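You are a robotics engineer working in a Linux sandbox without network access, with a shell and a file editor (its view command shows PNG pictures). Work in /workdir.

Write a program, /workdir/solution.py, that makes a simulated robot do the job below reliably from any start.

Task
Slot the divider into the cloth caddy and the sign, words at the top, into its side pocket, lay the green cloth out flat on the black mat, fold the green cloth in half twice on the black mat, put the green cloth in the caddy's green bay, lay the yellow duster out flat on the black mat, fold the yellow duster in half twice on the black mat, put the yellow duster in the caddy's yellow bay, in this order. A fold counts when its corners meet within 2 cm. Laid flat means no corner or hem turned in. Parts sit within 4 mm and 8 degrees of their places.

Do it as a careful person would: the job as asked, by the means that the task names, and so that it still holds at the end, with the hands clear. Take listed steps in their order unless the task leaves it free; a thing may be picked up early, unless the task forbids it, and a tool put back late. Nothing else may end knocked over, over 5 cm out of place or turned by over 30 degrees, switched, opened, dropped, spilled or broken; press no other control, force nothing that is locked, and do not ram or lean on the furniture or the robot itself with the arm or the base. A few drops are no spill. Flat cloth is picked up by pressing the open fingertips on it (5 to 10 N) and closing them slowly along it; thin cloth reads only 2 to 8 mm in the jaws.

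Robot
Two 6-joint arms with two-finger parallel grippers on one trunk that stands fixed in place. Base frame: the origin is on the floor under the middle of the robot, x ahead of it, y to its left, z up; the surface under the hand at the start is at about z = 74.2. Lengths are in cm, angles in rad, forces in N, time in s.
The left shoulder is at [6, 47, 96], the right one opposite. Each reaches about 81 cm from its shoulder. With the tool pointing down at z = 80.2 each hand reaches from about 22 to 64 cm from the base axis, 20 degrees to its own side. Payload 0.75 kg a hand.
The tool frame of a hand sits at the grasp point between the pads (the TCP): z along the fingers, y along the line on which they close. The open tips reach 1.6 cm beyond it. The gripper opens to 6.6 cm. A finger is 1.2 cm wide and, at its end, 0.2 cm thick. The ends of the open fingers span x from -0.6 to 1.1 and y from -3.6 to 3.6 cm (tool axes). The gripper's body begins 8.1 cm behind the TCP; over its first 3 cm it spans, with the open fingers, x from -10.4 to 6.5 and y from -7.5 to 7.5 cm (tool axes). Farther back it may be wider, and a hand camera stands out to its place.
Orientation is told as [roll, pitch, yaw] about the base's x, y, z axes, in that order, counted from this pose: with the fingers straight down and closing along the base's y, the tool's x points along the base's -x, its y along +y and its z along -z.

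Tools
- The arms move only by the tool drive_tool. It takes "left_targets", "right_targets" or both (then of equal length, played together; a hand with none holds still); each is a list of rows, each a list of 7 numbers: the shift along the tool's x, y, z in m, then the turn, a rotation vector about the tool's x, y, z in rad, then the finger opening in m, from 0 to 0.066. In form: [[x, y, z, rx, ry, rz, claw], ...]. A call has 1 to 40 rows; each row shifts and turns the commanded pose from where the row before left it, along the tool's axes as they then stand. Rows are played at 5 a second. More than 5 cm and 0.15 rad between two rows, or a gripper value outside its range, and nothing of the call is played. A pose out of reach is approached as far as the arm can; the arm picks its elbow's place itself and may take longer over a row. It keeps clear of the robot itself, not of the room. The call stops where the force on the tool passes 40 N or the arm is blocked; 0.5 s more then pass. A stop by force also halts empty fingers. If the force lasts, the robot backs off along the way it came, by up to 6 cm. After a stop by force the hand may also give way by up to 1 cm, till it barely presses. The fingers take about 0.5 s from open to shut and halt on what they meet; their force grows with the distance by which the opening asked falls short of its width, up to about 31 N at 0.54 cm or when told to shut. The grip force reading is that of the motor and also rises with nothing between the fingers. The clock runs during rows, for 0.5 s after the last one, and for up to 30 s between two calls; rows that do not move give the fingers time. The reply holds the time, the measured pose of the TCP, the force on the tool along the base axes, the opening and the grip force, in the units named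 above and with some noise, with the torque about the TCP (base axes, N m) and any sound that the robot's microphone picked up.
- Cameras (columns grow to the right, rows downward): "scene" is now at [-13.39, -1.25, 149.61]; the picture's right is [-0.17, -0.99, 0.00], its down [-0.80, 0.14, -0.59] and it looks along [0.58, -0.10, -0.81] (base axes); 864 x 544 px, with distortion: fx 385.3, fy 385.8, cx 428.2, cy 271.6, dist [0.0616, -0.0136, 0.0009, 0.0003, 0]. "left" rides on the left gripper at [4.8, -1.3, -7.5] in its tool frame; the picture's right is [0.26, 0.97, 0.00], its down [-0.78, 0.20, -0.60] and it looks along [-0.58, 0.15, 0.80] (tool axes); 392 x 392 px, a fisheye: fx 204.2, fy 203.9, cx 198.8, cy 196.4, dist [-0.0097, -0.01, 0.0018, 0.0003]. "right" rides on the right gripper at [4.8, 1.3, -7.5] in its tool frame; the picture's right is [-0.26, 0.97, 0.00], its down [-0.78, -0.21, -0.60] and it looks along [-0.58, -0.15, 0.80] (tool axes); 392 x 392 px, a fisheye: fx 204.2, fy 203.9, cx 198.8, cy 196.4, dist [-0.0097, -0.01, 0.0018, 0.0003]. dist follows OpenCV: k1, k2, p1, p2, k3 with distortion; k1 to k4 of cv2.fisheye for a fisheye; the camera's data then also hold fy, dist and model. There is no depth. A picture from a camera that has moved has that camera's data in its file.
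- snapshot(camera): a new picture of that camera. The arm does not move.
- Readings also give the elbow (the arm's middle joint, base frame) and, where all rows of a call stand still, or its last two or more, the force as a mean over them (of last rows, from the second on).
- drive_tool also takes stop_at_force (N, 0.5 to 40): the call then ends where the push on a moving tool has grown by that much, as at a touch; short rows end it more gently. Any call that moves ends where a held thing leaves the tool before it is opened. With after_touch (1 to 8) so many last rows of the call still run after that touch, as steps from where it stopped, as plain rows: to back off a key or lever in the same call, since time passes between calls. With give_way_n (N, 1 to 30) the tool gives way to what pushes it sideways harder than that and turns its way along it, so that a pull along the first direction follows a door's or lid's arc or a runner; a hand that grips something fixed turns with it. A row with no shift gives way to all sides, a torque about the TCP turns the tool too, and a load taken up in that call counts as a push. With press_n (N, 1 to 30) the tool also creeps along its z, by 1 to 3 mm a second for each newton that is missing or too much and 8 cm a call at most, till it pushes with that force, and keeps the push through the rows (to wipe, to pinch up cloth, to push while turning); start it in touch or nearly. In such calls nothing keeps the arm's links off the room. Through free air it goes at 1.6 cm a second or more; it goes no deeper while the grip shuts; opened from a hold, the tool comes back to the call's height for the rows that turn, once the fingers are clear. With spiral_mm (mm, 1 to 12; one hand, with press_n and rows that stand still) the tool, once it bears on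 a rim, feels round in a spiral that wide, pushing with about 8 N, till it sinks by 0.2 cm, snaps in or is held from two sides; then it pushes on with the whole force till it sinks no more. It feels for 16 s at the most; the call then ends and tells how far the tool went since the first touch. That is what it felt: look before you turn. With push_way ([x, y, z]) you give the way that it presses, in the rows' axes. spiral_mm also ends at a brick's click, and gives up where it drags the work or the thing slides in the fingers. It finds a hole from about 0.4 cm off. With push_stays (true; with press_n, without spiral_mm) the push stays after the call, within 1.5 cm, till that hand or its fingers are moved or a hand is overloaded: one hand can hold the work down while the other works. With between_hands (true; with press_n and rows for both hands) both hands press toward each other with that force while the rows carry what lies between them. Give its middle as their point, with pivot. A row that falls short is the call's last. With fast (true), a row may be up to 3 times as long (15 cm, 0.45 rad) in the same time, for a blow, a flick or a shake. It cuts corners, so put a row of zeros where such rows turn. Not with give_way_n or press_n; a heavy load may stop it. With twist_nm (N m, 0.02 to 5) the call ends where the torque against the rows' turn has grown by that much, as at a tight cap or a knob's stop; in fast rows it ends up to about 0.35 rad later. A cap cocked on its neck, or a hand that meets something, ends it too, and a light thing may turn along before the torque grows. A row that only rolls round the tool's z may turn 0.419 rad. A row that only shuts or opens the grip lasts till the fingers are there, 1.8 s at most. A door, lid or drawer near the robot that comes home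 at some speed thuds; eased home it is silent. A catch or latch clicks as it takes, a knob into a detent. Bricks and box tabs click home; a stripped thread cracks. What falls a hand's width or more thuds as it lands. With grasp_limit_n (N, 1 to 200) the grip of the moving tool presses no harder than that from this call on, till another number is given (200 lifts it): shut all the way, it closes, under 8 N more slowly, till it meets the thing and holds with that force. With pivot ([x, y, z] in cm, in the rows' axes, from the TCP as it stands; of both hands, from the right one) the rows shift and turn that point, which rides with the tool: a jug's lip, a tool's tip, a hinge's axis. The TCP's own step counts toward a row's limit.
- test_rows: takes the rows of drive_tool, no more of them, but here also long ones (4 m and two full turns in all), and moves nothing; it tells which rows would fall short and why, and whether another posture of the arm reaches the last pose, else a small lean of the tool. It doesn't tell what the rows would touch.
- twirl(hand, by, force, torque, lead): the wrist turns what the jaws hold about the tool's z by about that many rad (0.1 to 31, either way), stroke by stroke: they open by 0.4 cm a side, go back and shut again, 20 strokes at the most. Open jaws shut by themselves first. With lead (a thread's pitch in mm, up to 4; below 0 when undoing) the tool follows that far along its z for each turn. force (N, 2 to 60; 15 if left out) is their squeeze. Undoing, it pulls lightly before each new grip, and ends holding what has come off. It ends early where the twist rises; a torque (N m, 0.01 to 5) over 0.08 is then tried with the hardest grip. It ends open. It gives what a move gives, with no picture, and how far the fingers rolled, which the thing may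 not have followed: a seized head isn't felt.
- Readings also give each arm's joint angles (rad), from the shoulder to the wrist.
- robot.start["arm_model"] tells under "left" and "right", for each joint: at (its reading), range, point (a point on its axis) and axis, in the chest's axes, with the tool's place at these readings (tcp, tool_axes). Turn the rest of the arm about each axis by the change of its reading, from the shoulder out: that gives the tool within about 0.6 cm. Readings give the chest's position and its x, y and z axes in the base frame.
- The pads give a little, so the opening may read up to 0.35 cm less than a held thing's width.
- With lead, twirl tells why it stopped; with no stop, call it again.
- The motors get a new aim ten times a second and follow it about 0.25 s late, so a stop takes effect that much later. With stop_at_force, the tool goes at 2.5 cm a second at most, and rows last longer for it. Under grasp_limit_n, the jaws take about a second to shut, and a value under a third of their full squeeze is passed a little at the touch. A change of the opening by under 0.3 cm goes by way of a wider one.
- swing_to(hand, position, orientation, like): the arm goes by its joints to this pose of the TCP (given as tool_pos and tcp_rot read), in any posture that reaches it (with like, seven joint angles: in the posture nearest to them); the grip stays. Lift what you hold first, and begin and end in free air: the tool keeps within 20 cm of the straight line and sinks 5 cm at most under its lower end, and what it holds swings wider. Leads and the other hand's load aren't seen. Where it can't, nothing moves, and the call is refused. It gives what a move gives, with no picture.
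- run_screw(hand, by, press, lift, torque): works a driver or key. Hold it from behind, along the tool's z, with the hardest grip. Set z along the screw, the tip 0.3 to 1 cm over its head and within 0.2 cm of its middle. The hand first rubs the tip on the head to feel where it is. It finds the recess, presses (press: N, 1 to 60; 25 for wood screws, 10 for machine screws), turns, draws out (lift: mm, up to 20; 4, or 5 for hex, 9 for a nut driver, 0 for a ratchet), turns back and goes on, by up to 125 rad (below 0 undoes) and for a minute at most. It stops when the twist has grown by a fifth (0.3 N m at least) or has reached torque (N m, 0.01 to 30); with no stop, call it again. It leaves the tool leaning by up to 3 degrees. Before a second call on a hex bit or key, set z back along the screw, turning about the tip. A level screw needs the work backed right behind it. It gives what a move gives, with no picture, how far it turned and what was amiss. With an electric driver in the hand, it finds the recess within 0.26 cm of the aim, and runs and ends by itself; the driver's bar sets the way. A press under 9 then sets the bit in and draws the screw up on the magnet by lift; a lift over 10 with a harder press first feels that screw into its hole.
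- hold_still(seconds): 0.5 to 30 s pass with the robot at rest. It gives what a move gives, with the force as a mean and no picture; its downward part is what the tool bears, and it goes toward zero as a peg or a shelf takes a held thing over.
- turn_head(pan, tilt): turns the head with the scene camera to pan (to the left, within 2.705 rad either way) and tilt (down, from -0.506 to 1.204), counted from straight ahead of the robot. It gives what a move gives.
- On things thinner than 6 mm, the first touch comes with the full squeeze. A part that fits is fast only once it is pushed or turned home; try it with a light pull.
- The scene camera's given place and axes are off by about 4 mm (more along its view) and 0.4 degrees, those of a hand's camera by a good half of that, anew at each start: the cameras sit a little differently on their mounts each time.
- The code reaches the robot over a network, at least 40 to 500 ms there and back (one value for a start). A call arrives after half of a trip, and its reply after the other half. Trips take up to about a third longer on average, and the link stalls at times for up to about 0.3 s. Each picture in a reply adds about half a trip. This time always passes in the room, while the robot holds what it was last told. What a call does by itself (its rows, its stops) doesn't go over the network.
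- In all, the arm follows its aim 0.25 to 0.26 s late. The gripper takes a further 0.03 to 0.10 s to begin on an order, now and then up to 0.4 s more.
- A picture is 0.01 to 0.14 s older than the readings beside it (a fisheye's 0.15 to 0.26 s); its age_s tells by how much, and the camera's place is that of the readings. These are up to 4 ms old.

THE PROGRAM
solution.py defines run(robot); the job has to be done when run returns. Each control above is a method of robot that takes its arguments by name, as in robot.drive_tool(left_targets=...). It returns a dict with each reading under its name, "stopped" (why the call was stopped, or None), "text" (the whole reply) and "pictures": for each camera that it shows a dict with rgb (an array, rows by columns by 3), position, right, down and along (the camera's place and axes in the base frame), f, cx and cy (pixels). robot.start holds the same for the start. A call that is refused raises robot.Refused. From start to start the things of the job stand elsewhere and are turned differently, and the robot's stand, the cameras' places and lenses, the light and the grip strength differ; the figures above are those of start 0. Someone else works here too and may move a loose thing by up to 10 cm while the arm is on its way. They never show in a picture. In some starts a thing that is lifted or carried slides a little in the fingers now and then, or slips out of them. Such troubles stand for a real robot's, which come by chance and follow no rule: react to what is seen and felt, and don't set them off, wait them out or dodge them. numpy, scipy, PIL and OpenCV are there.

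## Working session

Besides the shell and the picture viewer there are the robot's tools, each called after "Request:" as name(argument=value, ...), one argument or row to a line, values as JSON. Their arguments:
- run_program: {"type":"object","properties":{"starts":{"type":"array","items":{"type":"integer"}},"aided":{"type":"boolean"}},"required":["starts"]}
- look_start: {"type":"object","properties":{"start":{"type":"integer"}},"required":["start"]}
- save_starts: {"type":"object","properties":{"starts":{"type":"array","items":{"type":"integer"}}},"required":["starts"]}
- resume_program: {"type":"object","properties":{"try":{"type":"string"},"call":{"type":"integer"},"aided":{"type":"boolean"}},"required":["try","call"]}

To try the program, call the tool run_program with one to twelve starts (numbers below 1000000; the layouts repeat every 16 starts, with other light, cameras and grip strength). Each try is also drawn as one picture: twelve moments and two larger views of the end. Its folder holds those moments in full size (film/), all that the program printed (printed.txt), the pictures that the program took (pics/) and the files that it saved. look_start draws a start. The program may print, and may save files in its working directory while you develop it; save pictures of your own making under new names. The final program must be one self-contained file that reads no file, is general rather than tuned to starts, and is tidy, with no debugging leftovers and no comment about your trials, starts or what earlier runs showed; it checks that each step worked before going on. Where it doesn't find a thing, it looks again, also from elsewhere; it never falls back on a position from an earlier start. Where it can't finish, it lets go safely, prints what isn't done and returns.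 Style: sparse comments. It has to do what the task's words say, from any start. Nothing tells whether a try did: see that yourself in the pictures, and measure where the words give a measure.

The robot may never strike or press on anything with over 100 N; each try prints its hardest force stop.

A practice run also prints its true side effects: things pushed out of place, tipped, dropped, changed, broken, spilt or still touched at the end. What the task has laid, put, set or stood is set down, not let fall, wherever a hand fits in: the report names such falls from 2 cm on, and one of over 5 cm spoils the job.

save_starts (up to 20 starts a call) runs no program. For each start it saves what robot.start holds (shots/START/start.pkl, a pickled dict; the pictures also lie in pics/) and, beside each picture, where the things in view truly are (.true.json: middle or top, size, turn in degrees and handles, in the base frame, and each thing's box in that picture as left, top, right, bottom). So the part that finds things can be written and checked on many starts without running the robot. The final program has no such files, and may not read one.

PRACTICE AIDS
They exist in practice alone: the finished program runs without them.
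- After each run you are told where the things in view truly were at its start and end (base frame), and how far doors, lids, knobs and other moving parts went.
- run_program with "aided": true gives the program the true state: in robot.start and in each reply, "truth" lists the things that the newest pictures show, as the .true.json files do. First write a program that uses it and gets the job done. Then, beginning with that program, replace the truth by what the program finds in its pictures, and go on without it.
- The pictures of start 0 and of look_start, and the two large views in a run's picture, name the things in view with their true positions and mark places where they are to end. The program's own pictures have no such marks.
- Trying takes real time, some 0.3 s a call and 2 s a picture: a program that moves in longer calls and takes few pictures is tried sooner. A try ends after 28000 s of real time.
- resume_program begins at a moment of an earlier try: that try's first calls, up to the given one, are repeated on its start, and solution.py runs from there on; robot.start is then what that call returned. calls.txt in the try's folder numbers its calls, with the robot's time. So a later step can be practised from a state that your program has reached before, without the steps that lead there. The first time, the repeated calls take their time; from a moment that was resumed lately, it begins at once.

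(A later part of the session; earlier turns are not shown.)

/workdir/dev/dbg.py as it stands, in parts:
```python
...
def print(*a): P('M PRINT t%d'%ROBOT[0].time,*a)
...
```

View /workdir/v/a.png

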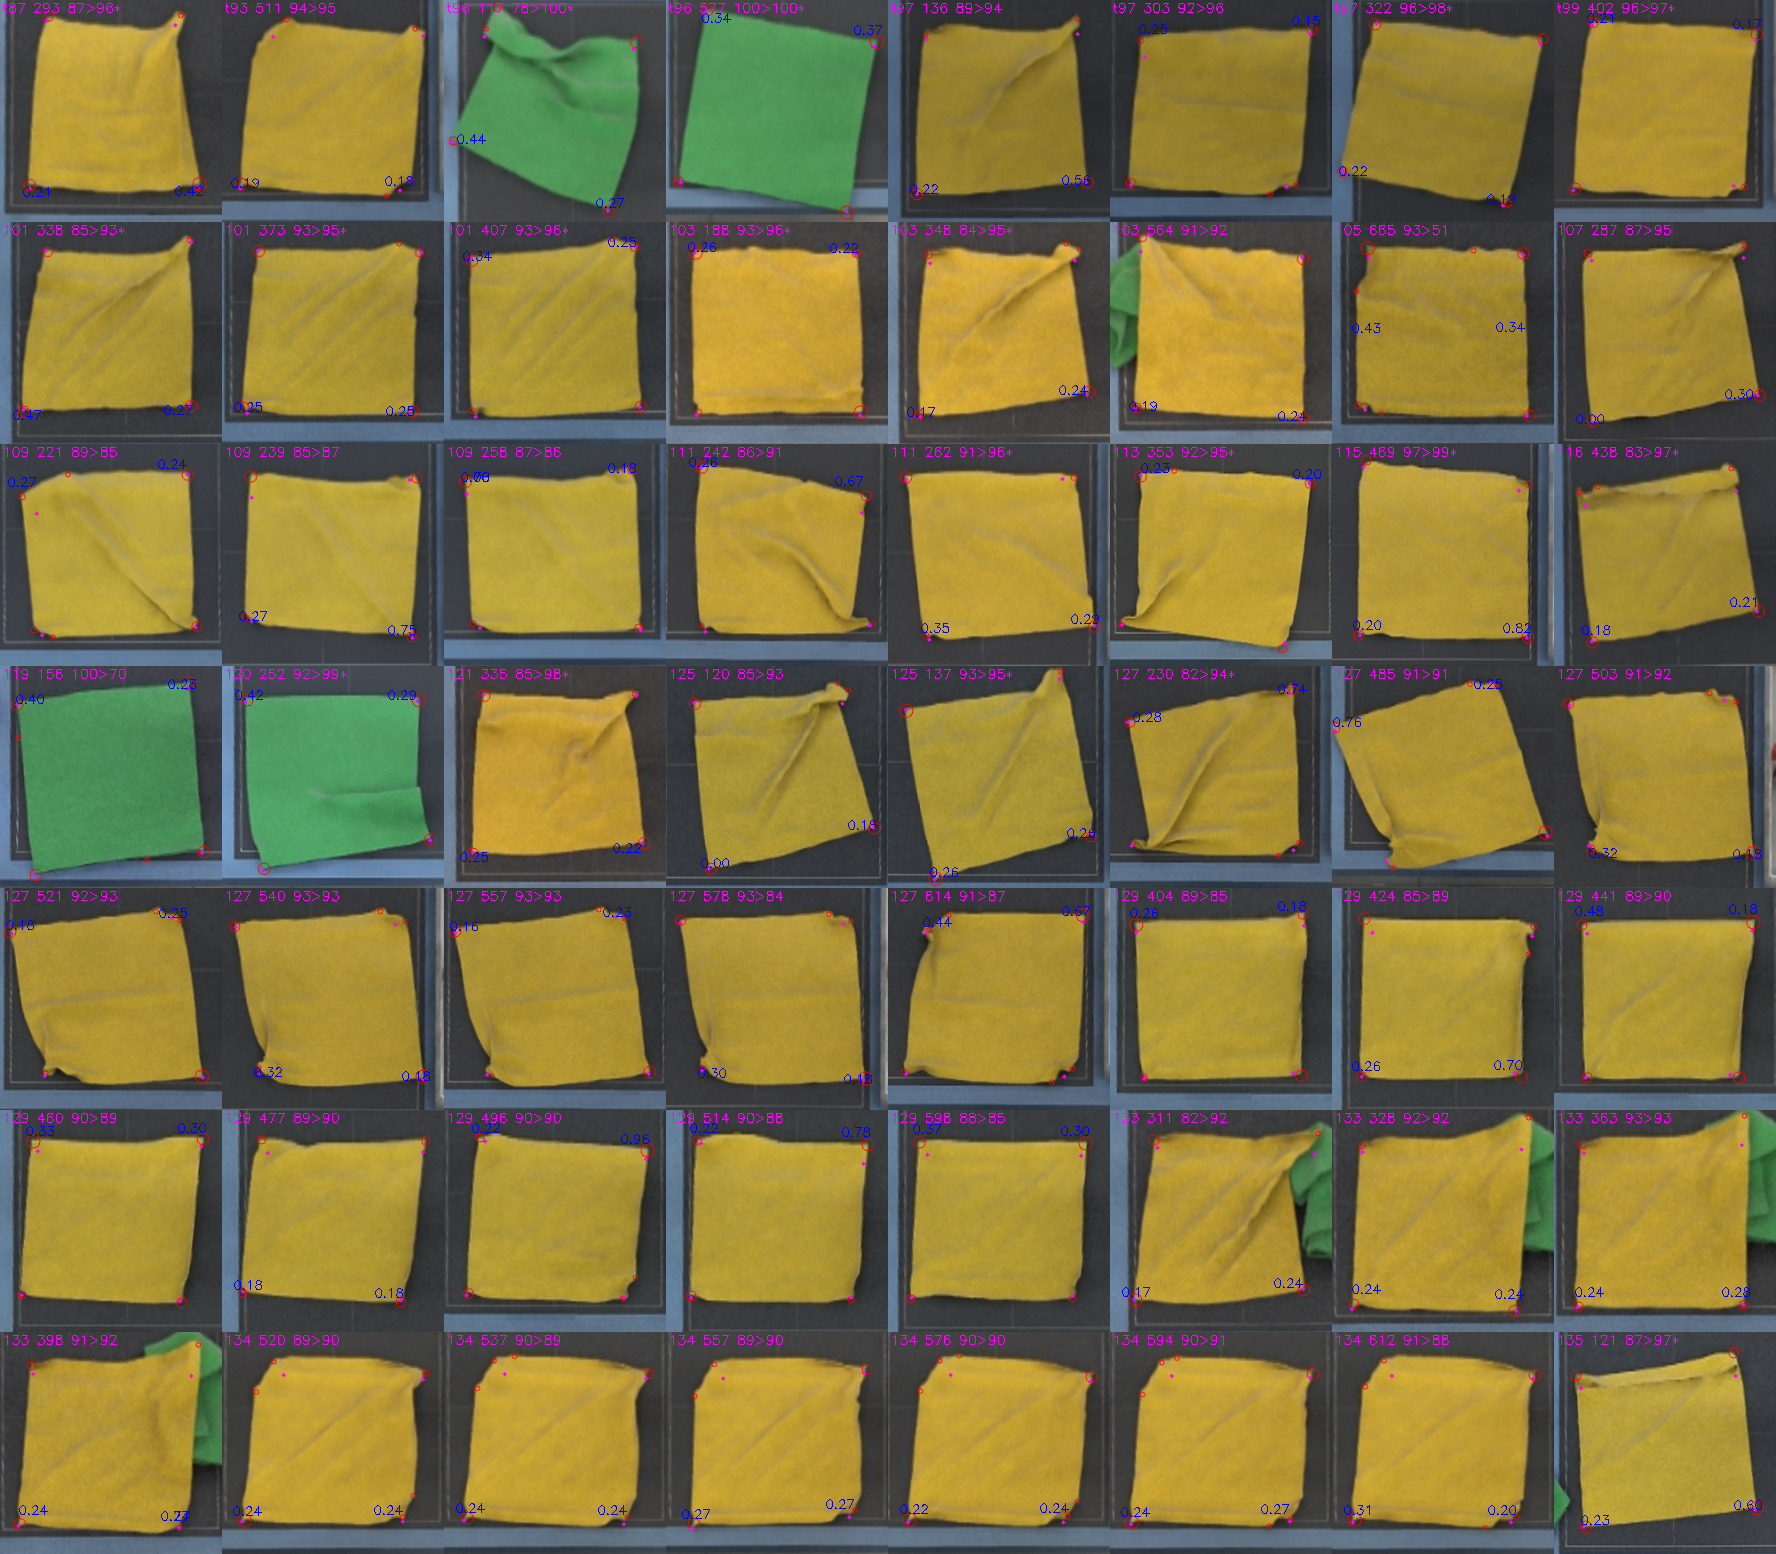

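```bash
cd /workdir; cat > dev/y3.py <<'E'
import glob,re,sys
for d in sorted(glob.glob('runs/08[689]_*')+glob.glob('runs/096_*')+sum([glob.glob(f'runs/{r}_*') for r in sys.argv[1:]],[])):
    L=open(d+'/log.txt').read().split('\n')
    for i,l in enumerate(L):
        if l.startswith('M y f1'):
            out=[]
            for m in L[i+1:i+30]:
                if m.startswith('M y f2 ') or m.startswith('M y flat') or 'SNAG' in m: out.append(re.sub(r' at \[.*|t\d+ ','',m[4:])); break
                if 'nip' in m and not any('nip' in o for o in out): out.append(m.strip())
                elif m.startswith('   !'): out.append('!'+re.sub(r".*row \d+ \((\w)\w+ hand\): the (\w+).*",r'\1\2',m)[:20])
                elif 'PRINT' in m: out.append(m.split(': ',1)[-1][:16])
            if any('nip 2' in o or 'nip 1[5-9]' in o or 'f2' in o for o in out): print(d[5:].replace('_start',' '),re.sub(r' at \[.*|t\d+ |WORST ','',l[7:]),'|',' '.join(out))
E
python dev/y3.py | sed -E 's/ +/ /g' | cut -c1-260
```

```text
086 87 164 0.9 [-0.4 -0.3 0. ] [0.7 0.2 0.6] box [14.4 28.1] | f2 193 XY 0.7 3d 1.2 [0.5 0.3 0.1] [-0.1 0.1 0.2] [ 0.6 -0.1 1. ] box [14.1 14.6]
086 87 329 2.2 [ 0.1 -0.4 0.9] [ 1.3 -1.6 0.9] box [14.4 28.4] | f2 351 XY 5.2 3d 5.2 [1. 1.5 0. ] [1.3 5. 0. ] [0.1 4. 0.6] box [15.8 16.8]
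086 87 469 1.1 [1. 0.4 0.1] [ 0. -0.3 0.4] box [14.5 27.9] | !rheld !lforce ! ! 492 911.9 ['lef f2 499 XY 25.3 3d 25.3 [-0.3 24.8 0.2] [ 0.1 -0.4 0.3] [ 0.2 24.9 0.4] box [15.4 25.2]
086 89 169 1.6 [ 0.1 -0.3 0.3] [1.2 0.4 0.9] box [14.5 27.7] | f2 193 XY 1.5 3d 2.0 [0.9 0.4 0. ] [-0.3 -0.2 0.6] [ 0.4 -1. 1.4] box [14.1 14.9]
086 89 371 0.9 [ 0. -0.8 0.3] [ 0. -0.5 0.7] box [14.3 28.4] | f2 400 XY 3.1 3d 3.2 [0.3 1.2 0.5] [2.6 1.7 0.5] [-0.1 0.1 0.8] box [14.9 15.2]
086 89 593 2.9 [-0.7 0.1 0. ] [-2.9 0. 0.1] box [15.3 27.7] | !lheld f2 619 XY 7.4 3d 7.4 [2.8 6.8 0.2] [-0.4 1.9 0.4] [1. 5.9 0.5] box [15.2 17. ]
086 91 162 3.0 [0.2 0.8 0.4] [-2.7 1.2 0.3] box [15.4 28.2] | f2 187 XY 7.3 3d 7.3 [3.9 6.2 0. ] [3.9 6.2 0.2] [1.8 5. 0.4] box [16.2 16.7]
086 91 285 2.8 [ 0.9 -0.4 0.2] [-2.6 1. 0. ] box [15. 28.2] | f2 309 XY 4.8 3d 4.9 [2.4 4. 0.5] [3.2 3.6 0.8] [3. 3.4 0.9] box [14.2 16.9]
086 91 448 1.3 [-0.1 0.6 0.6] [0.2 0.5 1.2] box [14.5 27.7] | f2 450 XY 27.6 3d 27.6 [ -0.8 -27. 0. ] [-0.1 0.6 0.6] [ -0.6 -26.5 1.2] box [14.2 27.7]
086 91 540 1.5 [-0.2 -1.3 0.8] [-1. 1.1 0.2] box [14.3 28.6] | f2 565 XY 2.3 3d 2.3 [-2.1 -0.2 0.2] [-1.7 -1.6 0.2] [-1.3 -1.3 0.3] box [14.7 15.1]
086 93 385 1.9 [-0.5 1.5 1. ] [0.7 1. 1. ] box [14.2 28. ] | !lheld !lheld !rheld f2 410 XY 27.2 3d 27.2 [ 0.1 -25.7 0.3] [-0.5 1.5 0.8] [ 0.6 -24.5 1.3] box [15.4 27.3]
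086 97 176 1.0 [0.1 0.1 0.6] [0.5 0.8 0.4] box [14.3 28.1] | f2 205 XY 1.9 3d 1.9 [1.7 0.9 0.1] [0.9 0.5 0.6] [1.5 0.4 0.7] box [14.2 15.4]
086 97 366 1.7 [0.3 0.4 0.2] [0.7 1.5 0.3] box [14.4 28. ] | !lheld !rheld f2 398 XY 2.6 3d 2.7 [2.3 0.4 0.4] [1.6 2. 0.9] [1.3 1.7 1.1] box [15. 15.5]
086 97 523 1.4 [0.2 0. 0.3] [-0.2 -0.4 1.3] box [14.4 27.9] | f2 549 XY 1.1 3d 1.4 [-0.1 -0.5 0.2] [-0.5 -0.1 0.2] [-0.2 -1.1 0.8] box [13.9 14.6]
086 99 311 0.9 [ 0.5 -0.4 0.6] [0.5 0. 0.3] box [14.3 28. ] | !lheld !lheld !rheld f2 340 XY 25.8 3d 25.8 [0.3 0.5 0.6] [ 6. 25.1 1.4] [ 5.5 23.8 2.1] box [15.3 26.3]
086 99 466 1.0 [0.1 1. 0.3] [0.1 1. 0.2] box [14.1 28.1] | f2 495 XY 3.4 3d 3.4 [ 0.2 -0.3 0.2] [-2.2 -2.6 0.5] [-0.4 -2.5 0.6] box [15.2 15.6]
088 101 460 2.5 [ 0. -0.8 0.7] [-2.5 0.3 0.3] box [15.5 28. ] | !rheld f2 487 XY 4.2 3d 4.2 [2.3 1.2 0. ] [ 1.5 -2.9 0.6] [1.3 0.1 1.3] box [15.4 16.1]
088 103 224 2.8 [ 0. -0.8 0.1] [ 2.5 -1.2 0.6] box [15.2 28.2] | f2 249 XY 3.6 3d 3.7 [-0.2 -2.3 0. ] [ 1.7 -2.3 0. ] [-1.9 -1.9 0.5] box [15.8 15.9]
088 103 410 2.5 [1.6 1.7 0.8] [-0.3 2.1 0.3] box [14.6 28.9] | !lheld f2 441 XY 2.8 3d 2.9 [-0.1 -2. 0. ] [ 1.1 -1. 0.3] [1.9 0. 0.6] box [14.8 15.5]
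088 105 447 1.5 [0.7 1.1 0.8] [-0.1 1.4 0.5] box [14.4 28.4] | f2 472 XY 2.3 3d 2.3 [-2.1 -0.9 0.1] [-0.1 -0.3 0.5] [-0.4 -0.1 0.9] box [14. 15.7]
088 107 344 2.0 [1.7 0.8 0.6] [-1.7 -0.6 0.5] box [14.5 27.7] | !rheld f2 372 XY 2.9 3d 2.9 [ 0.5 -2.7 0.6] [-0.7 -1.1 0.7] [0.4 0.2 1.1] box [14.7 15.4]
088 107 533 2.2 [2. 0.8 0.3] [0. 1.2 0.1] box [14.4 28.3] | !lheld f2 559 XY 3.7 3d 3.9 [0. 0.9 0. ] [0.1 2.5 0.8] [1.8 3.2 1.2] box [15. 15.8]
089 113 395 2.3 [-1.1 0.3 0.2] [-2.1 0. 1. ] box [14.5 27.8] | f2 419 XY 2.5 3d 2.6 [-1.1 0.1 0.2] [-0.2 -1.7 0.8] [-0.4 0.8 1.4] box [14.7 15. ]
089 115 504 1.9 [-0.3 -0.9 0.4] [ 1. -0.7 1.4] box [14. 28.3] | f2 529 XY 3.1 3d 3.4 [2. 1.5 0. ] [ 0.2 -1. 0.2] [1.8 1.3 2.1] box [14.3 15.6]
089 117 394 0.7 [ 0.5 -0.4 0.2] [ 0.1 -0.1 0.5] box [14.4 27.8] | f2 419 XY 3.6 3d 3.7 [2.3 0.9 0.1] [3.1 1.8 0.8] [2.1 1.1 0.9] box [14.3 16.8]
089 117 598 2.1 [-0.1 1.3 0.1] [-1.3 1.6 0.1] box [14.8 28.5] | f2 626 XY 2.7 3d 2.8 [ 0.2 -0.7 0.2] [2.4 0.9 0.7] [1. 0. 1.2] box [14.8 15.5]
089 118 288 1.5 [0.5 0.4 1.4] [-0.1 1.2 0. ] box [14.4 28.2] | f2 317 XY 3.0 3d 3.0 [-0.6 -0.8 0.1] [1.7 1.1 0.3] [0.1 0.5 0.5] box [14.6 15.5]
089 119 473 0.4 [ 0.1 -0.3 0.2] [ 0. -0.3 0.3] box [14. 27.8] | !lheld !lheld f2 505 XY 4.2 3d 4.2 [3.2 1.4 0.1] [3.9 1.6 0.2] [2.8 0.1 1. ] box [14.1 16.5]
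089 121 387 1.2 [-0.9 -0.3 0.6] [0.7 1. 0.1] box [14.2 27.7] | f2 412 XY 2.9 3d 2.9 [1.4 2.5 0.2] [-0.1 0.7 0.6] [1.1 0.5 0.8] box [15. 15.3]
089 122 384 3.1 [0.9 1.2 0.2] [-2.8 1.2 0.7] box [15.2 28. ] | f2 409 XY 4.4 3d 4.4 [1.5 3. 0. ] [1.4 2.8 0.1] [1.5 4.1 0.8] box [15.5 15.8]
096 125 179 1.8 [0.6 0.5 0.5] [-0.9 1.4 0.7] box [14.23 28.05] 0.977 | !lheld nip 22 [0.37, 0.34] [30.8, 30.3] f2 200 XY 2.6 3d 2.6 [1.6 2. 0.2] [1.1 1.6 0.2] [1.3 1. 1. ] box [14.54 15.4 ] 0.905
096 127 165 1.3 [0.3 0.5 0.6] [ 0.6 -1. 0.6] box [14.16 28.16] 0.982 | nip 22 [0.3, 0.64] [22.3, 10.6] f2 187 XY 9.8 3d 9.8 [0.7 1. 0. ] [-1.8 -2.6 0. ] [-4.3 -7.4 0.6] box [16.41 18.66] 0.776
096 127 276 2.5 [-0.3 0. 0.3] [ 2. -0.1 1.5] box [14.45 27.76] 0.962 | nip 22 [0.6, 0.39] [10.6, 22.1] f2 297 XY 3.5 3d 4.0 [ 0.5 -1.2 0.2] [-0.4 -1.7 0.9] [-0.3 -3.5 2. ] box [14.99 15.13] 0.923
096 130 309 0.6 [0.4 0.1 0.2] [0.5 0.4 0.1] box [14.17 28.09] 0.978 | !rheld nip 22 [0.0, 0.63] [16.0, 12.1] it slipped AG right 330
096 130 432 1.3 [0.3 0.4 0.6] [0.2 1.1 0.6] box [14.02 28.16] 0.976 | nip 22 [1.06, 0.93] [21.2, 20.8] f2 451 XY 1.8 3d 1.9 [-0.3 -0.4 0. ] [-0.2 -1.5 0.3] [ 1.4 -0.6 0.9] box [14.42 14.62] 0.963
096 131 165 1.4 [0.8 0.8 0.9] [0.3 0.8 0. ] box [14.08 28.31] 0.979 | nip 22 [0.0, 0.34] [22.5, 32.9] it slipped f2 185 XY 25.7 3d 25.7 [ -0.3 -25. 0.3] [ -0.1 -24.1 0.3] [1. 0.7 0.9] box [14.4 25.75] 0.926
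096 131 262 1.7 [ 0.3 -0.2 0.2] [ 0.8 -0.8 1.3] box [14.16 27.89] 0.967 | !lheld !lheld !rheld nip 22 [0.31, 0.31] [32.8, 32.6] f2 289 XY 2.4 3d 2.7 [-1.5 -1.9 0. ] [-0.2 -0.6 0.3] [-0.6 0.1 1.6] box [14.84 15.26] 0.935
096 134 301 1.1 [ 0.1 -0.1 1.1] [0.5 0.7 0.2] box [14.17 27.78] 0.986 | nip 22 [0.9, 0.32] [33.0, 32.9] f2 323 XY 2.1 3d 2.2 [-0.6 -0.8 0.2] [-0.9 -0.2 0.5] [1. 0.5 1. ] box [14.09 14.72] 0.981
096 135 173 1.4 [0. 0.2 1.4] [-0.1 0. 1.4] box [14.21 27.8 ] 0.982 | !lheld nip 22 [0.41, 0.97] [24.6, 21.8] f2 197 XY 5.4 3d 5.4 [3.7 3.9 0. ] [1.2 1.7 1.1] [3.7 2.5 1.6] box [15.62 16.41] 0.875
096 135 284 2.0 [0.3 1.2 0.2] [-1.1 -1.5 0.7] box [14.42 28.14] 0.969 | !lheld nip 22 [0.35, 0.3] [33.1, 32.8] f2 305 XY 2.5 3d 2.6 [2.2 1.1 0.4] [ 2.5 -0.1 0.6] [1.2 1.3 1.4] box [14.04 15.8 ] 0.957
```

```bash
cd /workdir; ls -lt --time-style=+%H:%M dev/*.py dev/old/* -d | awk '{print $6,$7}' | tr '\n' ' '; echo; grep -h -o 'def [a-z_0-9]*fold[a-z_0-9]*(.*' -r dev/*.py dev/old | sort | uniq -c; grep -h -i '""".*fold' -r dev/*.py dev/old | sort -u | cut -c1-220; cat dev/p_k.py; cat b.sh; cat dev/resume.txt dev/r.sh
```

```text
10:54 dev/y3.py 10:52 dev/y2.py 10:52 dev/y1.py 09:56 dev/p_k.py 09:51 dev/p_r.py 09:40 dev/p_r0.py 09:26 dev/t_ap.py 09:26 dev/t_m.py 09:26 dev/mock.py 09:26 dev/dbg.py 09:26 dev/dbg_old.py 09:19 dev/old/src_0910 09:18 dev/x18.py 09:16 dev/stows.py 09:15 dev/x17.py 09:12 dev/x16.py 09:11 dev/x15.py 08:52 dev/p_g.py 08:50 dev/x14.py 08:47 dev/x13.py 07:37 dev/old/src_0740 07:29 dev/x12.py 07:20 dev/x8.py 07:17 dev/x11.py 07:16 dev/x7.py 06:31 dev/t_p.py 06:31 dev/e1.py 06:31 dev/old/src_0630 06:22 dev/t_r.py 06:18 dev/x10.py 06:17 dev/flats.py 05:57 dev/x9.py 05:57 dev/p_z.py 04:57 dev/x6.py 04:50 dev/old/src_0440 04:44 dev/mm.py 04:16 dev/t_n.py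 04:15 dev/old/src_0415 03:53 dev/t_w.py 03:53 dev/p_y.py 03:52 dev/t_x.py 03:50 dev/p_w.py 03:37 dev/x5.py 03:22 dev/p_v.py 03:08 dev/p_u.py 03:08 dev/t_u.py 02:45 dev/f3.py 02:38 dev/p_t.py 02:24 dev/p_o.py 02:20 dev/p_c.py 02:13 dev/f2.py 02:01 dev/p_s.py 01:58 dev/t_s2.py 01:58 dev/t_s.py 01:06 dev/p_x.py 01:06 dev/p_h.py 01:05 dev/ed.py 01:05 dev/old/src_0110 00:40 dev/t_c.py 00:40 dev/t_f2.py 00:37 dev/t_f.py 00:32 dev/t_q.py 00:32 dev/t_bar3.py 00:05 dev/p_e.py 00:05 dev/old/src_0024 00:04 dev/t_k.py 23:34 dev/old/i_fold2.py 23:34 dev/old/h_spread2.py 23:34 dev/old/g_hands2.py 23:32 dev/t_bar2.py 23:31 dev/t_bar.py 23:30 dev/looks.py 21:12 dev/old/i_fold.py 21:12 dev/old/h_spread.py 21:12 dev/old/g_hands.py 21:12 dev/old/f_outline.py 21:12 dev/old/e_plates.py 21:12 dev/old/d_world.py 21:12 dev/old/c_arm.py 21:12 dev/old/b_edges.py 21:12 dev/old/a_geom.py 21:06 dev/t_edge.py 20:57 dev/e.py 20:57 dev/x4.py 20:46 dev/t12.py 20:40 dev/x3.py 19:37 dev/lint.py 19:29 dev/t11.py 19:25 dev/p_plates.py 19:07 dev/x2.py 18:24 dev/t10.py 18:19 dev/t9.py 18:14 dev/x.py 17:51 dev/m.py 17:43 dev/p_look.py 17:37 dev/t8.py 17:32 dev/p_play.py 17:32 dev/t7.py 17:29 dev/p_contact.py 17:25 dev/t6.py 17:24 dev/t5.py 17:23 dev/t4.py 17:20 dev/p_calib.py 17:19 dev/t3.py 17:18 dev/t2.py 17:17 dev/t1.py 17:17 dev/util.py 
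      1 def fold1(sp,o,g0=4.0,inset=2.2):
      1 def fold2(sp,o,g0=4.0):
      1 def fold_across(self, outline):
      8 def fold_again(self, outline):
      1 def fold_o(self,outline):
      3 def fold_once(self, outline, corners):
      5 def fold_once(self, outline, pinches):
      1 def fold_s(self,outline):
      1 def fold_t(self,outline):
      1 def fold_towards(self, outline, corners):
      1 def fold_u(self,outline):
      1 def fold_v(self,outline):
      2 def fold_w(self,outline):
        """Lays the cloth out, folds it twice and stows it; each step is checked, and a poor one is made again."""
        """One fingertip holds the first fold's edge down while the other gathers both its halves; gives where it is held."""
        """One fingertip holds the first fold's edge down while the other slides in under both its halves."""
        """The outline's four corners, anticlockwise, beginning with the two that end the last fold's spine."""
        """Where the two folds meet, one fingertip holds the cloth down while the other gathers all its layers."""
        """Whether the outline is that of the cloth so often folded, with its corners together."""
    """Folds a flat cloth towards the robot, then across, and lays it in its bay."""
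    """Folds by pinching along the middle: the halves hang together and are drawn down onto the mat."""
@guarded
def run(robot):
    job=Job(robot); X.until=1250
    if START%2: job.steps[2],job.steps[3]=job.steps[3],job.steps[2]
    job.work()
    job.rig.park(); P('M ALL DONE',robot.time)
#!/bin/bash
cd /workdir
if [ -z "$1" ]; then cat src/[a-z]_*.py > solution.py; else cat src/[a-z]_*.py dev/dbg.py dev/$1.py > solution.py; fi
python -m py_compile solution.py && python dev/lint.py solution.py && echo BUILT $(date)
089_start116 192cd /workdir; N=${1:-$(ls runs | tail -1 | cut -c1-3)}
for r in runs/${N}_*; do echo "== ${r#runs/} seat-tries $(grep -c SEAT $r/log.txt) looks $(grep -c ^LOOK $r/log.txt) alerts $(grep -c '^   !' $r/log.txt)"; grep "^M \|Error\|Trouble:" $r/log.txt | sed 's/^M //; s/  */ /g; s/\[ /[/g; s/ \]/]/g' | cut -c1-170; done
```

```bash
cd /workdir; cat src/c_arm.py
```

```text
SURFACE = 74.2
TIP = 1.6
OPEN = 6.6
ROW_TIME = 0.2
TRIM_LIMIT = np.array([3.0] * 3 + [0.15] * 3)


class Pose:
    """A rigid frame; for a hand also the finger opening and how hard it is to press down."""

    def __init__(self, pos, axes=np.eye(3), grip=None, push=0.0):
        self.pos, self.axes, self.grip, self.push = np.array(pos, float), np.array(axes, float), grip, push

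    def __matmul__(self, other):
        if isinstance(other, Pose):
            return Pose(self.pos + self.axes @ other.pos, self.axes @ other.axes)
        return np.asarray(other, float) @ self.axes.T + self.pos

    def inverse(self):
        return Pose(-self.pos @ self.axes, self.axes.T)

    def shifted(self, by, grip=None):
        return Pose(self.pos + by, self.axes, self.grip if grip is None else grip)

    def raised(self, by, grip=None):
        return self.shifted(UP * by, grip)

    def opened(self, grip):
        return Pose(self.pos, self.axes, grip)

    def twisted(self, twist):
        return Pose(self.pos + twist[:3], turn(twist[3:]) @ self.axes, self.grip)

    def twist_to(self, other):
        return np.r_[other.pos - self.pos, turn_of(other.axes @ self.axes.T)]

    @property
    def yaw(self):
        return angle_of(self.axes[:, 0])

    @property
    def facing(self):
        """Heading of a hand."""
        return angle_of(-left_of(self.axes[:, 1]))

    @property
    def tip(self):
        return self.pos + TIP * self.axes[:, 2]


def level(xy, z, yaw):
    return Pose(at(xy, z), turn(UP * yaw))


def hand_axes(yaw, lean=0.0, cant=0.0):
    """Fingers down and closing across the heading yaw; they lean towards that heading and cant to its left."""
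    return turn(UP * yaw) @ turn([cant, 0, 0]) @ turn([0, -lean, 0]) @ POINT_DOWN


def tips_at(tip, axes, grip=None):
    return Pose(tip - TIP * axes[:, 2], axes, grip)


class Arm:
    """One arm: its reach, its command, and how its true pose differs from the read one."""

    SPREAD = np.r_[[0.04] * 6, [0.5, 0.5, 0.15], [0.2] * 3, [0.004] * 3]
    LOOSENESS = np.diag([0.08] * 3 + [0.003] * 3) ** 2
    FRICTION = np.array([4.0, 10.0, 5.5, 1.0, 1.0, 5.0]) / 1000
    STIFFNESS = np.array([2.4, 2.4, 2.7, 1.1, 1.1, 1.1]) * 1e4

    def __init__(self, name, start):
        self.name = name
        model = start["arm_model"][name]
        points = np.array(model["point"]) + start["chest position"]
        self.shoulder = points[1]
        self.side = np.sign(self.shoulder[1])
        self.upper, self.fore = norm(points[3] - points[1]), norm(points[5] - points[3])
        self.hand = norm(np.array(model["tcp"]) + start["chest position"] - points[5])
        self.information, self.evidence = np.diag(self.SPREAD ** -2), np.zeros(len(self.SPREAD))
        self.offsets = self.evidence.copy()
        self.update(start)
        self.aim = self.sent = self.read.opened(min(self.width, OPEN))
        self.trim, self.lead = np.zeros(6), np.zeros(6)

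    def update(self, reply):
        axes = Rotation.from_euler("xyz", reply[self.name + "_tcp_rot"]).as_matrix() @ POINT_DOWN
        self.read = Pose(reply[self.name + "_tool_pos"], axes)
        self.width = reply[self.name + "_grip_width"]
        self.force = np.array(reply.get(self.name + "_mean force", reply[self.name + "_force"]))

    def links(self, pose):
        wrist = pose.pos - self.hand * pose.axes[:, 2]
        span = wrist - self.shoulder
        out, far = unit(at(span, 0.0)), norm(span)
        rise = np.arcsin(span[2] / far) + np.arccos(
            np.clip((self.upper ** 2 + far ** 2 - self.fore ** 2) / (2 * self.upper * far), -1, 1))
        return out, rise, self.shoulder + self.upper * (np.cos(rise) * out + np.sin(rise) * UP), wrist

    def roll(self, pose):
        """Angle of the last joint."""
        _, _, elbow, wrist = self.links(pose)
        hinge = unit(np.cross(wrist - elbow, pose.axes[:, 2]))
        return float(np.arctan2(hinge @ pose.axes[:, 0], hinge @ pose.axes[:, 1]))

    def slack(self, pose):
        """How far, in cm, the pose lies inside the arm's comfortable range."""
        out, rise, elbow, wrist = self.links(pose)
        fore, z = unit(wrist - elbow), pose.axes[:, 2]
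        bend, hinge = np.arccos(np.clip(fore @ z, -1, 1)), unit(np.cross(fore, z))
        span = norm(wrist - self.shoulder)
        return float(min(self.upper + self.fore - 0.6 - span, span - 16, 12 * (rise - 0.19), 12 * (bend - 0.25),
                         12 * (2.1 - bend), 8 * (2.8 - abs(self.roll(pose))), 8 * (hinge @ np.cross(UP, out) - 0.2)))

    def error_basis(self, pose):
        """Twists of the tool (first nine) and its camera (all) per unit of each unknown offset."""
        out, _, elbow, wrist = self.links(pose)
        across, fore, z = np.cross(UP, out), unit(wrist - elbow), pose.axes[:, 2]
        joints = ((UP, self.shoulder), (across, self.shoulder), (across, elbow), (fore, wrist),
                  (unit(np.cross(fore, z)), wrist), (z, wrist))
        lens = pose @ [4.8, -1.3 * self.side, -7.5]
        turns = [np.r_[np.cross(a, pose.pos - p), a] for a, p in joints + tuple((a, lens) for a in pose.axes.T)]
        shifts = [np.r_[a, 0, 0, 0] for a in (*np.eye(3), *pose.axes.T)]
        return np.array(turns[:6] + shifts + turns[6:]).T

    def error(self, read):
        return self.error_basis(read)[:, :9] @ self.offsets[:9]

    def learn(self, twist, covariance):
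        basis, weight = self.error_basis(self.read), np.linalg.inv(covariance + self.LOOSENESS)
        self.information = self.information + basis.T @ weight @ basis
        self.evidence = self.evidence + basis.T @ weight @ twist
        self.offsets = np.linalg.solve(self.information, self.evidence)

    def to_read(self, pose):
        guess = pose.twisted(-self.error(pose))
        return pose.twisted(-self.error(guess))

    @property
    def pose(self):
        return self.read.twisted(self.error(self.read))

    @property
    def goal(self):
        return self.aim.twisted(self.error(self.aim))

    def reaches(self, *poses, slack=0.0):
        error = self.error(poses[0]) if self.slack(poses[0]) > -6 else np.zeros(6)
        return all(self.slack(p.twisted(-error)) >= slack for p in poses)

    def reaching(self, tip, yaw, lean=0.0, cant=0.0, grip=None, slack=0.5):
        """Pose with the fingertips at tip, leaning and canted as little more than asked as the reach allows."""
        low = tip[2] < SURFACE + 5
        options = [(abs(l - lean) + 1.6 * abs(c - cant) + (l - lean) ** 2, l, c)
                   for l in lean + np.arange(-0.5, 1.3, 0.05) for c in cant + np.arange(-0.7, 0.75, 0.1)
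                   if np.hypot(l, c) < (0.7 if low else 1.35)]
        error, best = self.error(tips_at(tip, hand_axes(yaw, lean, cant))), (-np.inf, None)
        for _, l, c in sorted(options):
            pose = tips_at(tip, hand_axes(yaw, l, c), grip)
            room = self.slack(pose.twisted(-error))
            if room >= slack:
                return pose
            best = max(best, (room, pose), key=lambda b: b[0])
        return best[1]

    def bearing(self, point):
        return angle_of(np.asarray(point)[:2] - self.shoulder[:2])

    def between(self, a, b, share):
        """Pose on the way from a to b, turning the way that the last joint allows."""
        turning = wrap(angle_of(b.axes[:, 1]) - angle_of(a.axes[:, 1]))
        if abs(turning) > 1.0 and min(-a.axes[2, 2], -b.axes[2, 2]) > 0.4:
            expected = self.roll(a) - self.roll(b) + wrap(self.bearing(b.pos) - self.bearing(a.pos))
            turning = expected + wrap(turning - expected)
        rest = turn_of(turn(-UP * turning) @ b.axes @ a.axes.T)
        return Pose(a.pos + share * (b.pos - a.pos), turn(UP * turning * share) @ turn(rest * share) @ a.axes,
                    a.grip + share * (b.grip - a.grip)), abs(turning) + norm(rest)

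    def overcome(self, twist, pose):
        """Leads each joint's command by its friction, the way that it is to move."""
        jacobian = self.error_basis(pose)[:, :6]
        if pose.push:
            # the joints are wound up so that the fingertips press straight down and do not skid
            self.lead = np.zeros(6)
            return jacobian @ (jacobian[2] * -pose.push / self.STIFFNESS)
        step = np.linalg.solve(jacobian, twist)
        self.lead = np.clip(self.lead + 5 * np.sign(step) * np.maximum(np.abs(step) - 3e-4, 0), -self.FRICTION, self.FRICTION)
        return jacobian @ self.lead

    def row_to(self, pose):
        command = pose.twisted(self.trim + self.overcome(self.aim.twist_to(pose), pose))
        shift, spin = (command.pos - self.sent.pos) @ self.sent.axes, turn_of(self.sent.axes.T @ command.axes)
        shift, spin = shift * min(1.0, 4.95 / max(norm(shift), 1e-9)), spin * min(1.0, 0.148 / max(norm(spin), 1e-9))
        self.aim, self.sent = pose, self.sent @ Pose(shift, turn(spin))
        return [float(v) for v in (*(shift / 100), *spin, np.clip(pose.grip, 0, OPEN) / 100)]

    def resume(self, sent):
        self.sent, self.aim = sent, self.read.opened(self.aim.grip)

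    def body(self, grip):
        """Points on the outside of the hand, in the tool's frame."""
        fingers = [[x, side * (grip / 2 + y), z] for side in (-1, 1) for z, wide, thick in
                   ((TIP, 0.6, 0.2), (0, 0.8, 1.0), (-1.5, 1.0, 1.8), (-3, 1.3, 3.2), (-4.5, 1.8, 4.2), (-6.5, 2.0, 4.2))
                   for x in (-wide, wide) for y in (0, thick)]
        rail = [[x, y, z] for x in (-3.5, 3.5) for y in np.linspace(-7.5, 7.5, 7) for z in (-8.1, -11.5)]
        camera = [[x, y - 1.3 * self.side, z] for x in (3.5, 6.5) for y in (-1.4, 1.4) for z in (-6.4, -9)]
        bracket = [[x, y, z] for x in (-7, -10.6) for y in (-3, 0, 3) for z in (-8.1, -11, -14)]
        wrist = [[x, y, z] for x in (-3, 3) for y in (-3.5, 3.5) for z in (-15, -19, -23)]
        return np.array(fingers + rail + camera + bracket + wrist)


class Rig:
    """Moves both arms in true coordinates."""

    def __init__(self, robot):
        self.robot = robot
        self.left, self.right = Arm("left", robot.start), Arm("right", robot.start)
        self.arms = (self.left, self.right)
        self.reply = robot.start

    def other(self, arm):
        return self.right if arm is self.left else self.left

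    def note(self, reply):
        self.reply = reply
        for arm in self.arms:
            arm.update(reply)

    def play(self, paths, **options):
        """Plays lists of read poses as rows; gives the reason if it was stopped."""
        first, count, skip = 0, max(len(p) for p in paths.values()), 0
        while first < count:
            rows, trails = {}, {}
            for arm, path in paths.items():
                rows[arm.name + "_targets"], trails[arm] = [], [(arm.sent, arm.aim)]
                for pose in path[first:first + 40]:
                    rows[arm.name + "_targets"].append(arm.row_to(pose))
                    trails[arm].append((arm.sent, arm.aim))
            try:
                self.note(self.robot.drive_tool(**rows, **options))
            except self.robot.Refused as refusal:
                for arm, trail in trails.items():
                    arm.sent, arm.aim = trail[0]
                return f"refused: {refusal}"
            stopped, played = self.reply["stopped"], min(count - first, 40)
            short = re.findall(r"(\w+) hand out of reach.*?row (\d+)", self.reply["text"])
            ends = re.findall(r"row (\d+)", stopped or "")[:1] or [number for _, number in short]
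            row = min([played] + [max(int(number), 1) for number in ends])
            for arm, trail in trails.items():
                arm.sent, arm.aim = trail[row]
                if stopped and "row's line" in stopped:
                    way = unit(arm.sent.pos - trail[row - 1][0].pos)
                    arm.resume(arm.sent.shifted(way * ((arm.read.pos - arm.sent.pos) @ way)))
                elif stopped or arm.name in dict(short):
                    arm.resume(arm.read)
                elif "press_n" in options:
                    way = arm.sent.axes @ options["push_way"]
                    arm.resume(arm.sent.shifted(way * ((arm.read.pos - arm.sent.pos) @ way + 0.4)))
            if stopped:
                return stopped
            # a row that falls short ends the call; the rest of the way is taken up a little farther on
            skip += row < played
            first = min(first + row + skip, count - 1) if row < played else first + row
        return None

    def press(self, paths, force, **options):
        """Plays the paths while the hands press down."""
        way = unit(sum(-UP @ arm.sent.axes for arm in paths))
        return self.play(paths, press_n=force, push_way=[float(v) for v in way], **options)

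    def move(self, paths, speed=20.0, grip_speed=12.0, rest=0, **options):
        """Moves hands together through equally many true poses; speed (cm/s) may be given per leg."""
        paths = {arm: [p] if isinstance(p, Pose) else list(p) for arm, p in paths.items()}
        legs = max(len(p) for p in paths.values())
        steps = {arm: [arm.aim] for arm in paths}
        for leg, pace in enumerate(np.broadcast_to(speed, legs)):
            ends, count = {}, 1
            for arm, path in paths.items():
                a, b = steps[arm][-1], arm.to_read(path[min(leg, len(path) - 1)])
                ends[arm] = a, b.opened(a.grip if b.grip is None else b.grip)
                count = max(count, norm(b.pos - a.pos) / (pace * ROW_TIME), arm.between(*ends[arm], 0)[1] / 0.13,
                            abs(ends[arm][1].grip - a.grip) / (grip_speed * ROW_TIME))
            count = int(np.ceil(count))
            for arm, (a, b) in ends.items():
                steps[arm] += [arm.between(a, b, k / count)[0] for k in range(1, count + 1)]
        return self.play({arm: s[1:] + [s[-1]] * rest for arm, s in steps.items()}, **options)

    def settle(self, *arms, within=0.2, angle=0.025, rounds=3, weights=(1, 1, 1)):
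        """Trims the command in free air until the hands rest where they are aimed."""
        for _ in range(rounds):
            paths = {}
            for arm in arms:
                miss = arm.read.twist_to(arm.aim)
                if norm(miss[:3] * weights) > within or norm(miss[3:]) > angle:
                    miss *= min(0.8, 1.5 / max(norm(miss[:3]), 1e-6), 0.1 / max(norm(miss[3:]), 1e-6))
                    arm.trim = np.clip(arm.trim + miss, -TRIM_LIMIT, TRIM_LIMIT)
                    arm.overcome(miss, arm.aim)
                    paths[arm] = [arm.aim] * 2
            if not paths or self.play(paths):
                break

    def grip(self, openings, speed=12.0, rest=1, **options):
        count = max(int(np.ceil(abs(o - arm.aim.grip) / (speed * ROW_TIME))) for arm, o in openings.items())
        return self.play({arm: [arm.aim.opened(g) for g in np.r_[np.linspace(arm.aim.grip, o, count + 1)[1:], [o] * rest]]
                          for arm, o in openings.items()}, **options)

    def parked(self, arm):
        return Pose(at(arm.shoulder + [21, -3 * arm.side, 0], SURFACE + 28), hand_axes(0.0), OPEN)

    def park(self, *arms):
        paths = {}
        for arm in arms or self.arms:
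            here, home = arm.goal, self.parked(arm)
            if norm(here.pos - home.pos) > 3:
                inward = unit(at(arm.shoulder - here.pos, 0.0))
                rise = max(SURFACE + 16 - here.pos[2], 0.0)
                paths[arm] = [here.raised(rise / 2), here.shifted(UP * rise + inward * rise / 3), home]
        if paths:
            self.move(paths, 22)
```

```bash
cd /workdir; sed -n 1,140p dev/old/i_fold.py | cut -c1-200 | head -90; echo ------; cat dev/p_o.py | cut -c1-200 | head -50; echo -----; cat dev/p_v.py | cut -c1-200 | head -50
```

```text
class Folder:
    """Folds a flat cloth towards the robot, then across, and lays it in its bay."""

    def __init__(self, spreader):
        self.spreader, self.hands, self.world, self.rig = spreader, spreader.hands, spreader.world, spreader.rig
        self.colour, self.side = spreader.colour, spreader.side

    def targets(self, expected):
        """The outline while the cloth is held, and its corners near the expected places."""
        outline = self.hands.outline(self.colour)
        corners = [outline and outline.corner_near(xy, 4.0) for xy in expected]
        P('   targets',expected,[c and c.xy for c in corners])
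        return outline, corners if all(corners) else None

    def arc(self, arm, end, facing, height):
        """The way of a held hem over the cloth, ending above end."""
        here = arm.goal
        forward = unit(end - here.tip[:2])
        cant = -0.45 * np.sign(forward @ left_of(heading(facing)))
        turning = wrap(facing - here.facing)
        return [arm.reaching(at(here.tip[:2] + (end - here.tip[:2]) * share, SURFACE + z), here.facing + turning * share, 0.1,
                             cant * tilt, grip=0.0, slack=1.0)
                for share, z, tilt in ((0.25, 0.85 * height, 0.2), (0.55, height, 0.6), (0.8, 0.75 * height, 0.9), (0.97, 3.5, 1))]

    def lay_down(self, ends, height):
        rig = self.rig
        poses = {arm: tips_at(at(end, SURFACE + height), arm.goal.axes, 0.0) for arm, end in ends.items()}
        rig.move(poses, 6, rest=1)
        rig.settle(*poses, within=0.12, rounds=3, weights=(1, 1, 0.5))
        P('   laid',[(a.pose.tip-p.tip,a.width) for a,p in poses.items()])
        self.release(poses)

    def release(self, poses, opening=3.0):
        """Opens the hands without lowering a fingertip and draws them back along the fingers."""
        paths = {}
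        for arm, pose in poses.items():
            opened = pose.raised(0.15 + abs(pose.axes[2, 1]) * opening / 2, opening)
            paths[arm] = [opened, opened.shifted(-3 * pose.axes[:, 2]), opened.shifted(-4 * pose.axes[:, 2] + 2.5 * UP, opening + 1.5)]
        self.rig.move(paths, 8, grip_speed=4)
        self.hands.held.clear()

    def fold_towards(self, outline, corners):
        hands, rig = self.hands, self.rig
        near_right, far_right, far_left, near_left = corners
        pinches = self.spreader.hem_pinches(outline, far_right, far_left)
        if not pinches or not hands.take(pinches, outline, self.colour):
            return False
        drag = -2.0 * pinches[0].inward
        outline, targets = self.targets([near_left.xy + drag, near_right.xy + drag])
        if not targets:
            return False
        across = unit(targets[0].xy - targets[1].xy)
        forward, ends, paths = left_of(across), {}, {}
        for pinch, source, target in zip(pinches, (far_left, far_right), targets):
            arm, hem = pinch.arm, unit(far_left.xy - far_right.xy)
            spot = pinch.spot - source.xy
            ends[arm] = target.xy + across * (spot @ hem) - forward * (spot @ left_of(hem))
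            paths[arm] = self.arc(arm, ends[arm], wrap(angle_of(across) + angle_of(hem) - pinch.pose.facing), 8.5)
        rig.move(paths, 12, rest=1)
        if not hands.still_held():
            return False
        for arm, target in zip(rig.arms, targets):
            shift = hands.locate(arm, outline, self.colour, target.xy)
            ends[arm] = ends[arm] + (0 if shift is None else shift)
        self.lay_down(ends, 1.1)
        for a in rig.arms: DBG_hand(self,a,'f1'+a.name)
        return True

    def box(self, outline):
        """The corners nearest to those of the outline's bounding box, anticlockwise from the near right one."""
        points = cv2.boxPoints(cv2.minAreaRect(outline.points.astype(np.float32)))
        corners = [outline.corner_near(p, 4.0) for p in sorted(points, key=lambda p: angle_of(p - outline.centre))]
        return corners if all(corners) else None

    def fold_across(self, outline):
        hands, rig = self.hands, self.rig
        corners = self.box(outline)
        if not corners:
            return False
        for arm in sorted(rig.arms, key=lambda a: -a.side * outline.centre[1]):
            source, target = ([c.xy for c in pair] for pair in (corners[:2], corners[:1:-1])[::-int(arm.side)])
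            hem = unit(source[1] - source[0])
            pinches = hands.pinches(arm, outline, source[0], hem, -arm.side * left_of(hem), (X.off,), (0,), X.bite, X.bite + 1.8, 0.5)
            if pinches:
                break
        else:
            return False
        pinch = pinches[0]
------
X.b=2.7; X.g=4.0; X.c0=0.0; X.force=10; X.inset=7; X.c1=0.3; X.anchor=1; X.over=0.5; X.drag=4; X.apex=9; X.z=1.5; X.lean=0.1
def zs(f,tag):
    f.world.overview(); f.world.last=None; c=my_corners(f.world,f.colour); a=f.rig.right
    P('M  ',tag,ROBOT[0].n,'w',a.width,np.round(c[f.order]-[0,0,74.2],1).tolist(),'tip',np.round(a.pose.tip-[0,0,74.2],1).tolist()); return c[f.order]
def shot(f,arm,tag):
    v=f.world.view(arm.name); c=v.project(arm.read.tip).astype(int); save('s_'+tag,cv2.resize(v.rgb[c[1]-150:c[1]+130,c[0]-140:c[0]+140][::-1,::-1],(320,320),interpolation=cv2.INTER_CUBIC))
def head(f,tag):
    v=f.world.overview(); f.world.last=None; c=v.project(np.array([38,-6,76.])).astype(int); save('s_'+tag,cv2.resize(v.rgb[c[1]-100:c[1]+70,c[0]-85:c[0]+85],(320,320),interpolation=cv2.INTER_CUBIC))
def fold_o(self,outline):
    hands,rig=self.hands,self.rig; t=self.thickness; arm=rig.right
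    c=my_corners(self.world,self.colour); k=np.argsort(-c[:,1]); self.order=sorted(k[:2],key=lambda i:c[i,2])+sorted(k[2:],key=lambda i:-c[i,2])
    corners=self.box(outline); inward=unit(corners[2]-corners[3]); inward*=np.sign(inward[1]); along=-left_of(inward)
    rim=outline.rim(corners[3 if corners[3][1]<corners[2][1] else 2]+X.inset*along,inward)
    tip=at(rim+(X.b-X.g/2)*inward,SURFACE)
    pose=next(hands.fitting(arm,tip,angle_of(along),X.g,X.c0))[1]; p=Pinch(arm,pose,rim,9,along)
    c0=zs(self,'start')
    hands.reach_for([p],outline,self.colour,True); shot(self,arm,'touch')
    hands.grasped([p],hands.rub([arm],np.r_[np.linspace(X.g,0,int(2*X.g)+2),0,0],X.force,{arm:at(-inward,0.0)*X.anchor/2})); shot(self,arm,'nip'); zs(self,'nip')
    yaw=angle_of(along); here=arm.goal.tip[:2]
    def P_(xy,z,cant,lean=X.lean): return arm.reaching(at(xy,SURFACE+z),yaw,lean,cant,0.0)
    hands.carry({arm:[P_(here,5,0.2),P_(here-inward*(X.drag+0.5),6,0.3)]},8,rest=1); head(self,'drag'); c=zs(self,'drag')
    here=arm.goal.tip[:2]; end=c[:2,:2].mean(0)+X.inset*along-inward*(X.b-X.over)
    way=end-here
    hands.carry({arm:[P_(here+s*way,z*X.apex,cant) for s,z,cant in ((0.2,0.85,0.2),(0.45,1,0),(0.7,0.9,-X.c1))]},12,rest=1); head(self,'top'); zs(self,'top')
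    hands.carry({arm:[P_(here+0.9*way,0.55*X.apex,-X.c1),P_(end,X.z+3*t+0.5,-X.c1),P_(end,X.z+3*t,-X.c1)]},10,rest=1); rig.settle(arm); shot(self,arm,'over'); head(self,'over'); zs(self,'over')
    hands.held.clear(); g=arm.goal; y=g.axes[:,1]*np.sign(g.axes[:2,1]@inward)
    o=g.opened(3.0).shifted(at(inward,0.0)*1.0); rig.move({arm:o},8,grip_speed=5); shot(self,arm,'open'); zs(self,'open')
    rig.move({arm:o.shifted(-5*g.axes[:,2],4.5)},8); shot(self,arm,'up'); zs(self,'up')
@guarded
def run(robot):
    variant(); f=restore(); TOP[0]=f; h=f.hands; colour=f.colour
    o=h.look(colour,0.15+f.thickness); measure(f,'f1',o)
    fold_o(f,o)
    o=h.look(colour,0.15+2*f.thickness); measure(f,'f2',o); head(f,'end')
-----
X.b=(2.4,2.4); X.c=(0.4,0.24); X.ins=1.6; X.deep=0.5; X.lead=0.4; X.force=11; X.f1=8; X.lean=0.1; X.up=10
def zs(f,tag):
    f.world.overview(); f.world.last=None; c=my_corners(f.world,f.colour)
    P('M  ',tag,ROBOT[0].n,'w',[a.width for a in f.rig.arms],np.round(c[f.order]-f.c0,1).tolist(),'tips',[np.round(a.pose.tip-at(f.c0[k],SURFACE),1).tolist() for a,k in zip(f.rig.arms,(0,2))]); return
def shot(f,arm,tag):
    v=f.world.view(arm.name); c=v.project(arm.read.tip).astype(int); save('s_'+tag,cv2.resize(v.rgb[max(c[1]-110,0):c[1]+70,c[0]-90:c[0]+90][::-1,::-1],(320,320),interpolation=cv2.INTER_CUBIC))
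def both(f,tag):
    zs(f,tag)
    for a in f.rig.arms: shot(f,a,tag)
def fold_v(self,outline):
    hands,rig=self.hands,self.rig; th=self.thickness
    c=my_corners(self.world,self.colour); k=np.argsort(-c[:,1]); self.order=sorted(k[:2],key=lambda i:c[i,2])+sorted(k[2:],key=lambda i:c[i,2]); self.c0=c[self.order]
    corners=self.box(outline); P('M   true',np.round(self.c0-at(corners[[2,2,3,3]],SURFACE),1).tolist())
    pinches=[]; ways={}
    for arm,corner,end,other,b,cant in zip(rig.arms,corners[[2,3]],corners[[1,0]],corners[[3,2]],X.b,X.c):
        o=unit(corner-other); u=left_of(o)*np.sign(left_of(o)@(end-corner)); g=b+2.0; yaw=angle_of(-o)
        rim=outline.rim(corner-X.ins*o,u)
        tip=at(rim+u*(b-g/2*np.cos(cant)),SURFACE+g/2*np.sin(cant)+0.05)
        p=Pinch(arm,tips_at(tip,hand_axes(yaw,X.lean,cant_towards(u,yaw,cant)),g),corner,5.5,-o); p.bite=b; p.outer=-np.sign(u@p.pose.axes[:2,1]); p.u=u; p.c=cant; pinches.append(p)
    hands.reach_for(pinches,outline,self.colour,False); both(self,'down')
    paths={}
    for p in pinches:
        g=p.pose.grip; step=at(p.u*np.cos(p.c),-np.sin(p.c)); s=p.pose.raised(-X.deep)
        paths[p.arm]=[s.shifted(step*X.lead),s.shifted(step*(X.lead+(g-p.bite)/2),p.bite),s.shifted(step*(X.lead+(g-p.bite)/2)+at(p.u,0.0)*p.bite/2,0.0)]
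    stopped=rig.move(paths,3,grip_speed=2.0,rest=2)
    hands.grasped(pinches,stopped); both(self,'nip')
    hands.carry({p.arm:p.pose.shifted(np.array([4,0,X.up]),0.0) for p in pinches},10,rest=2); both(self,'high')
    hands.carry({p.arm:[p.pose.shifted(np.array([1.5,0,3]),0.0),p.pose.shifted(np.array([0.5,0,0.8]),0.0)] for p in pinches},6,rest=2); zs(self,'back')
    hands.let_go(*rig.arms); both(self,'up')
@guarded
def run(robot):
    variant(); f=restore(); TOP[0]=f; h=f.hands; colour=f.colour
    o=h.look(colour,0.15+f.thickness); measure(f,'f1',o)
    fold_v(f,o)
```

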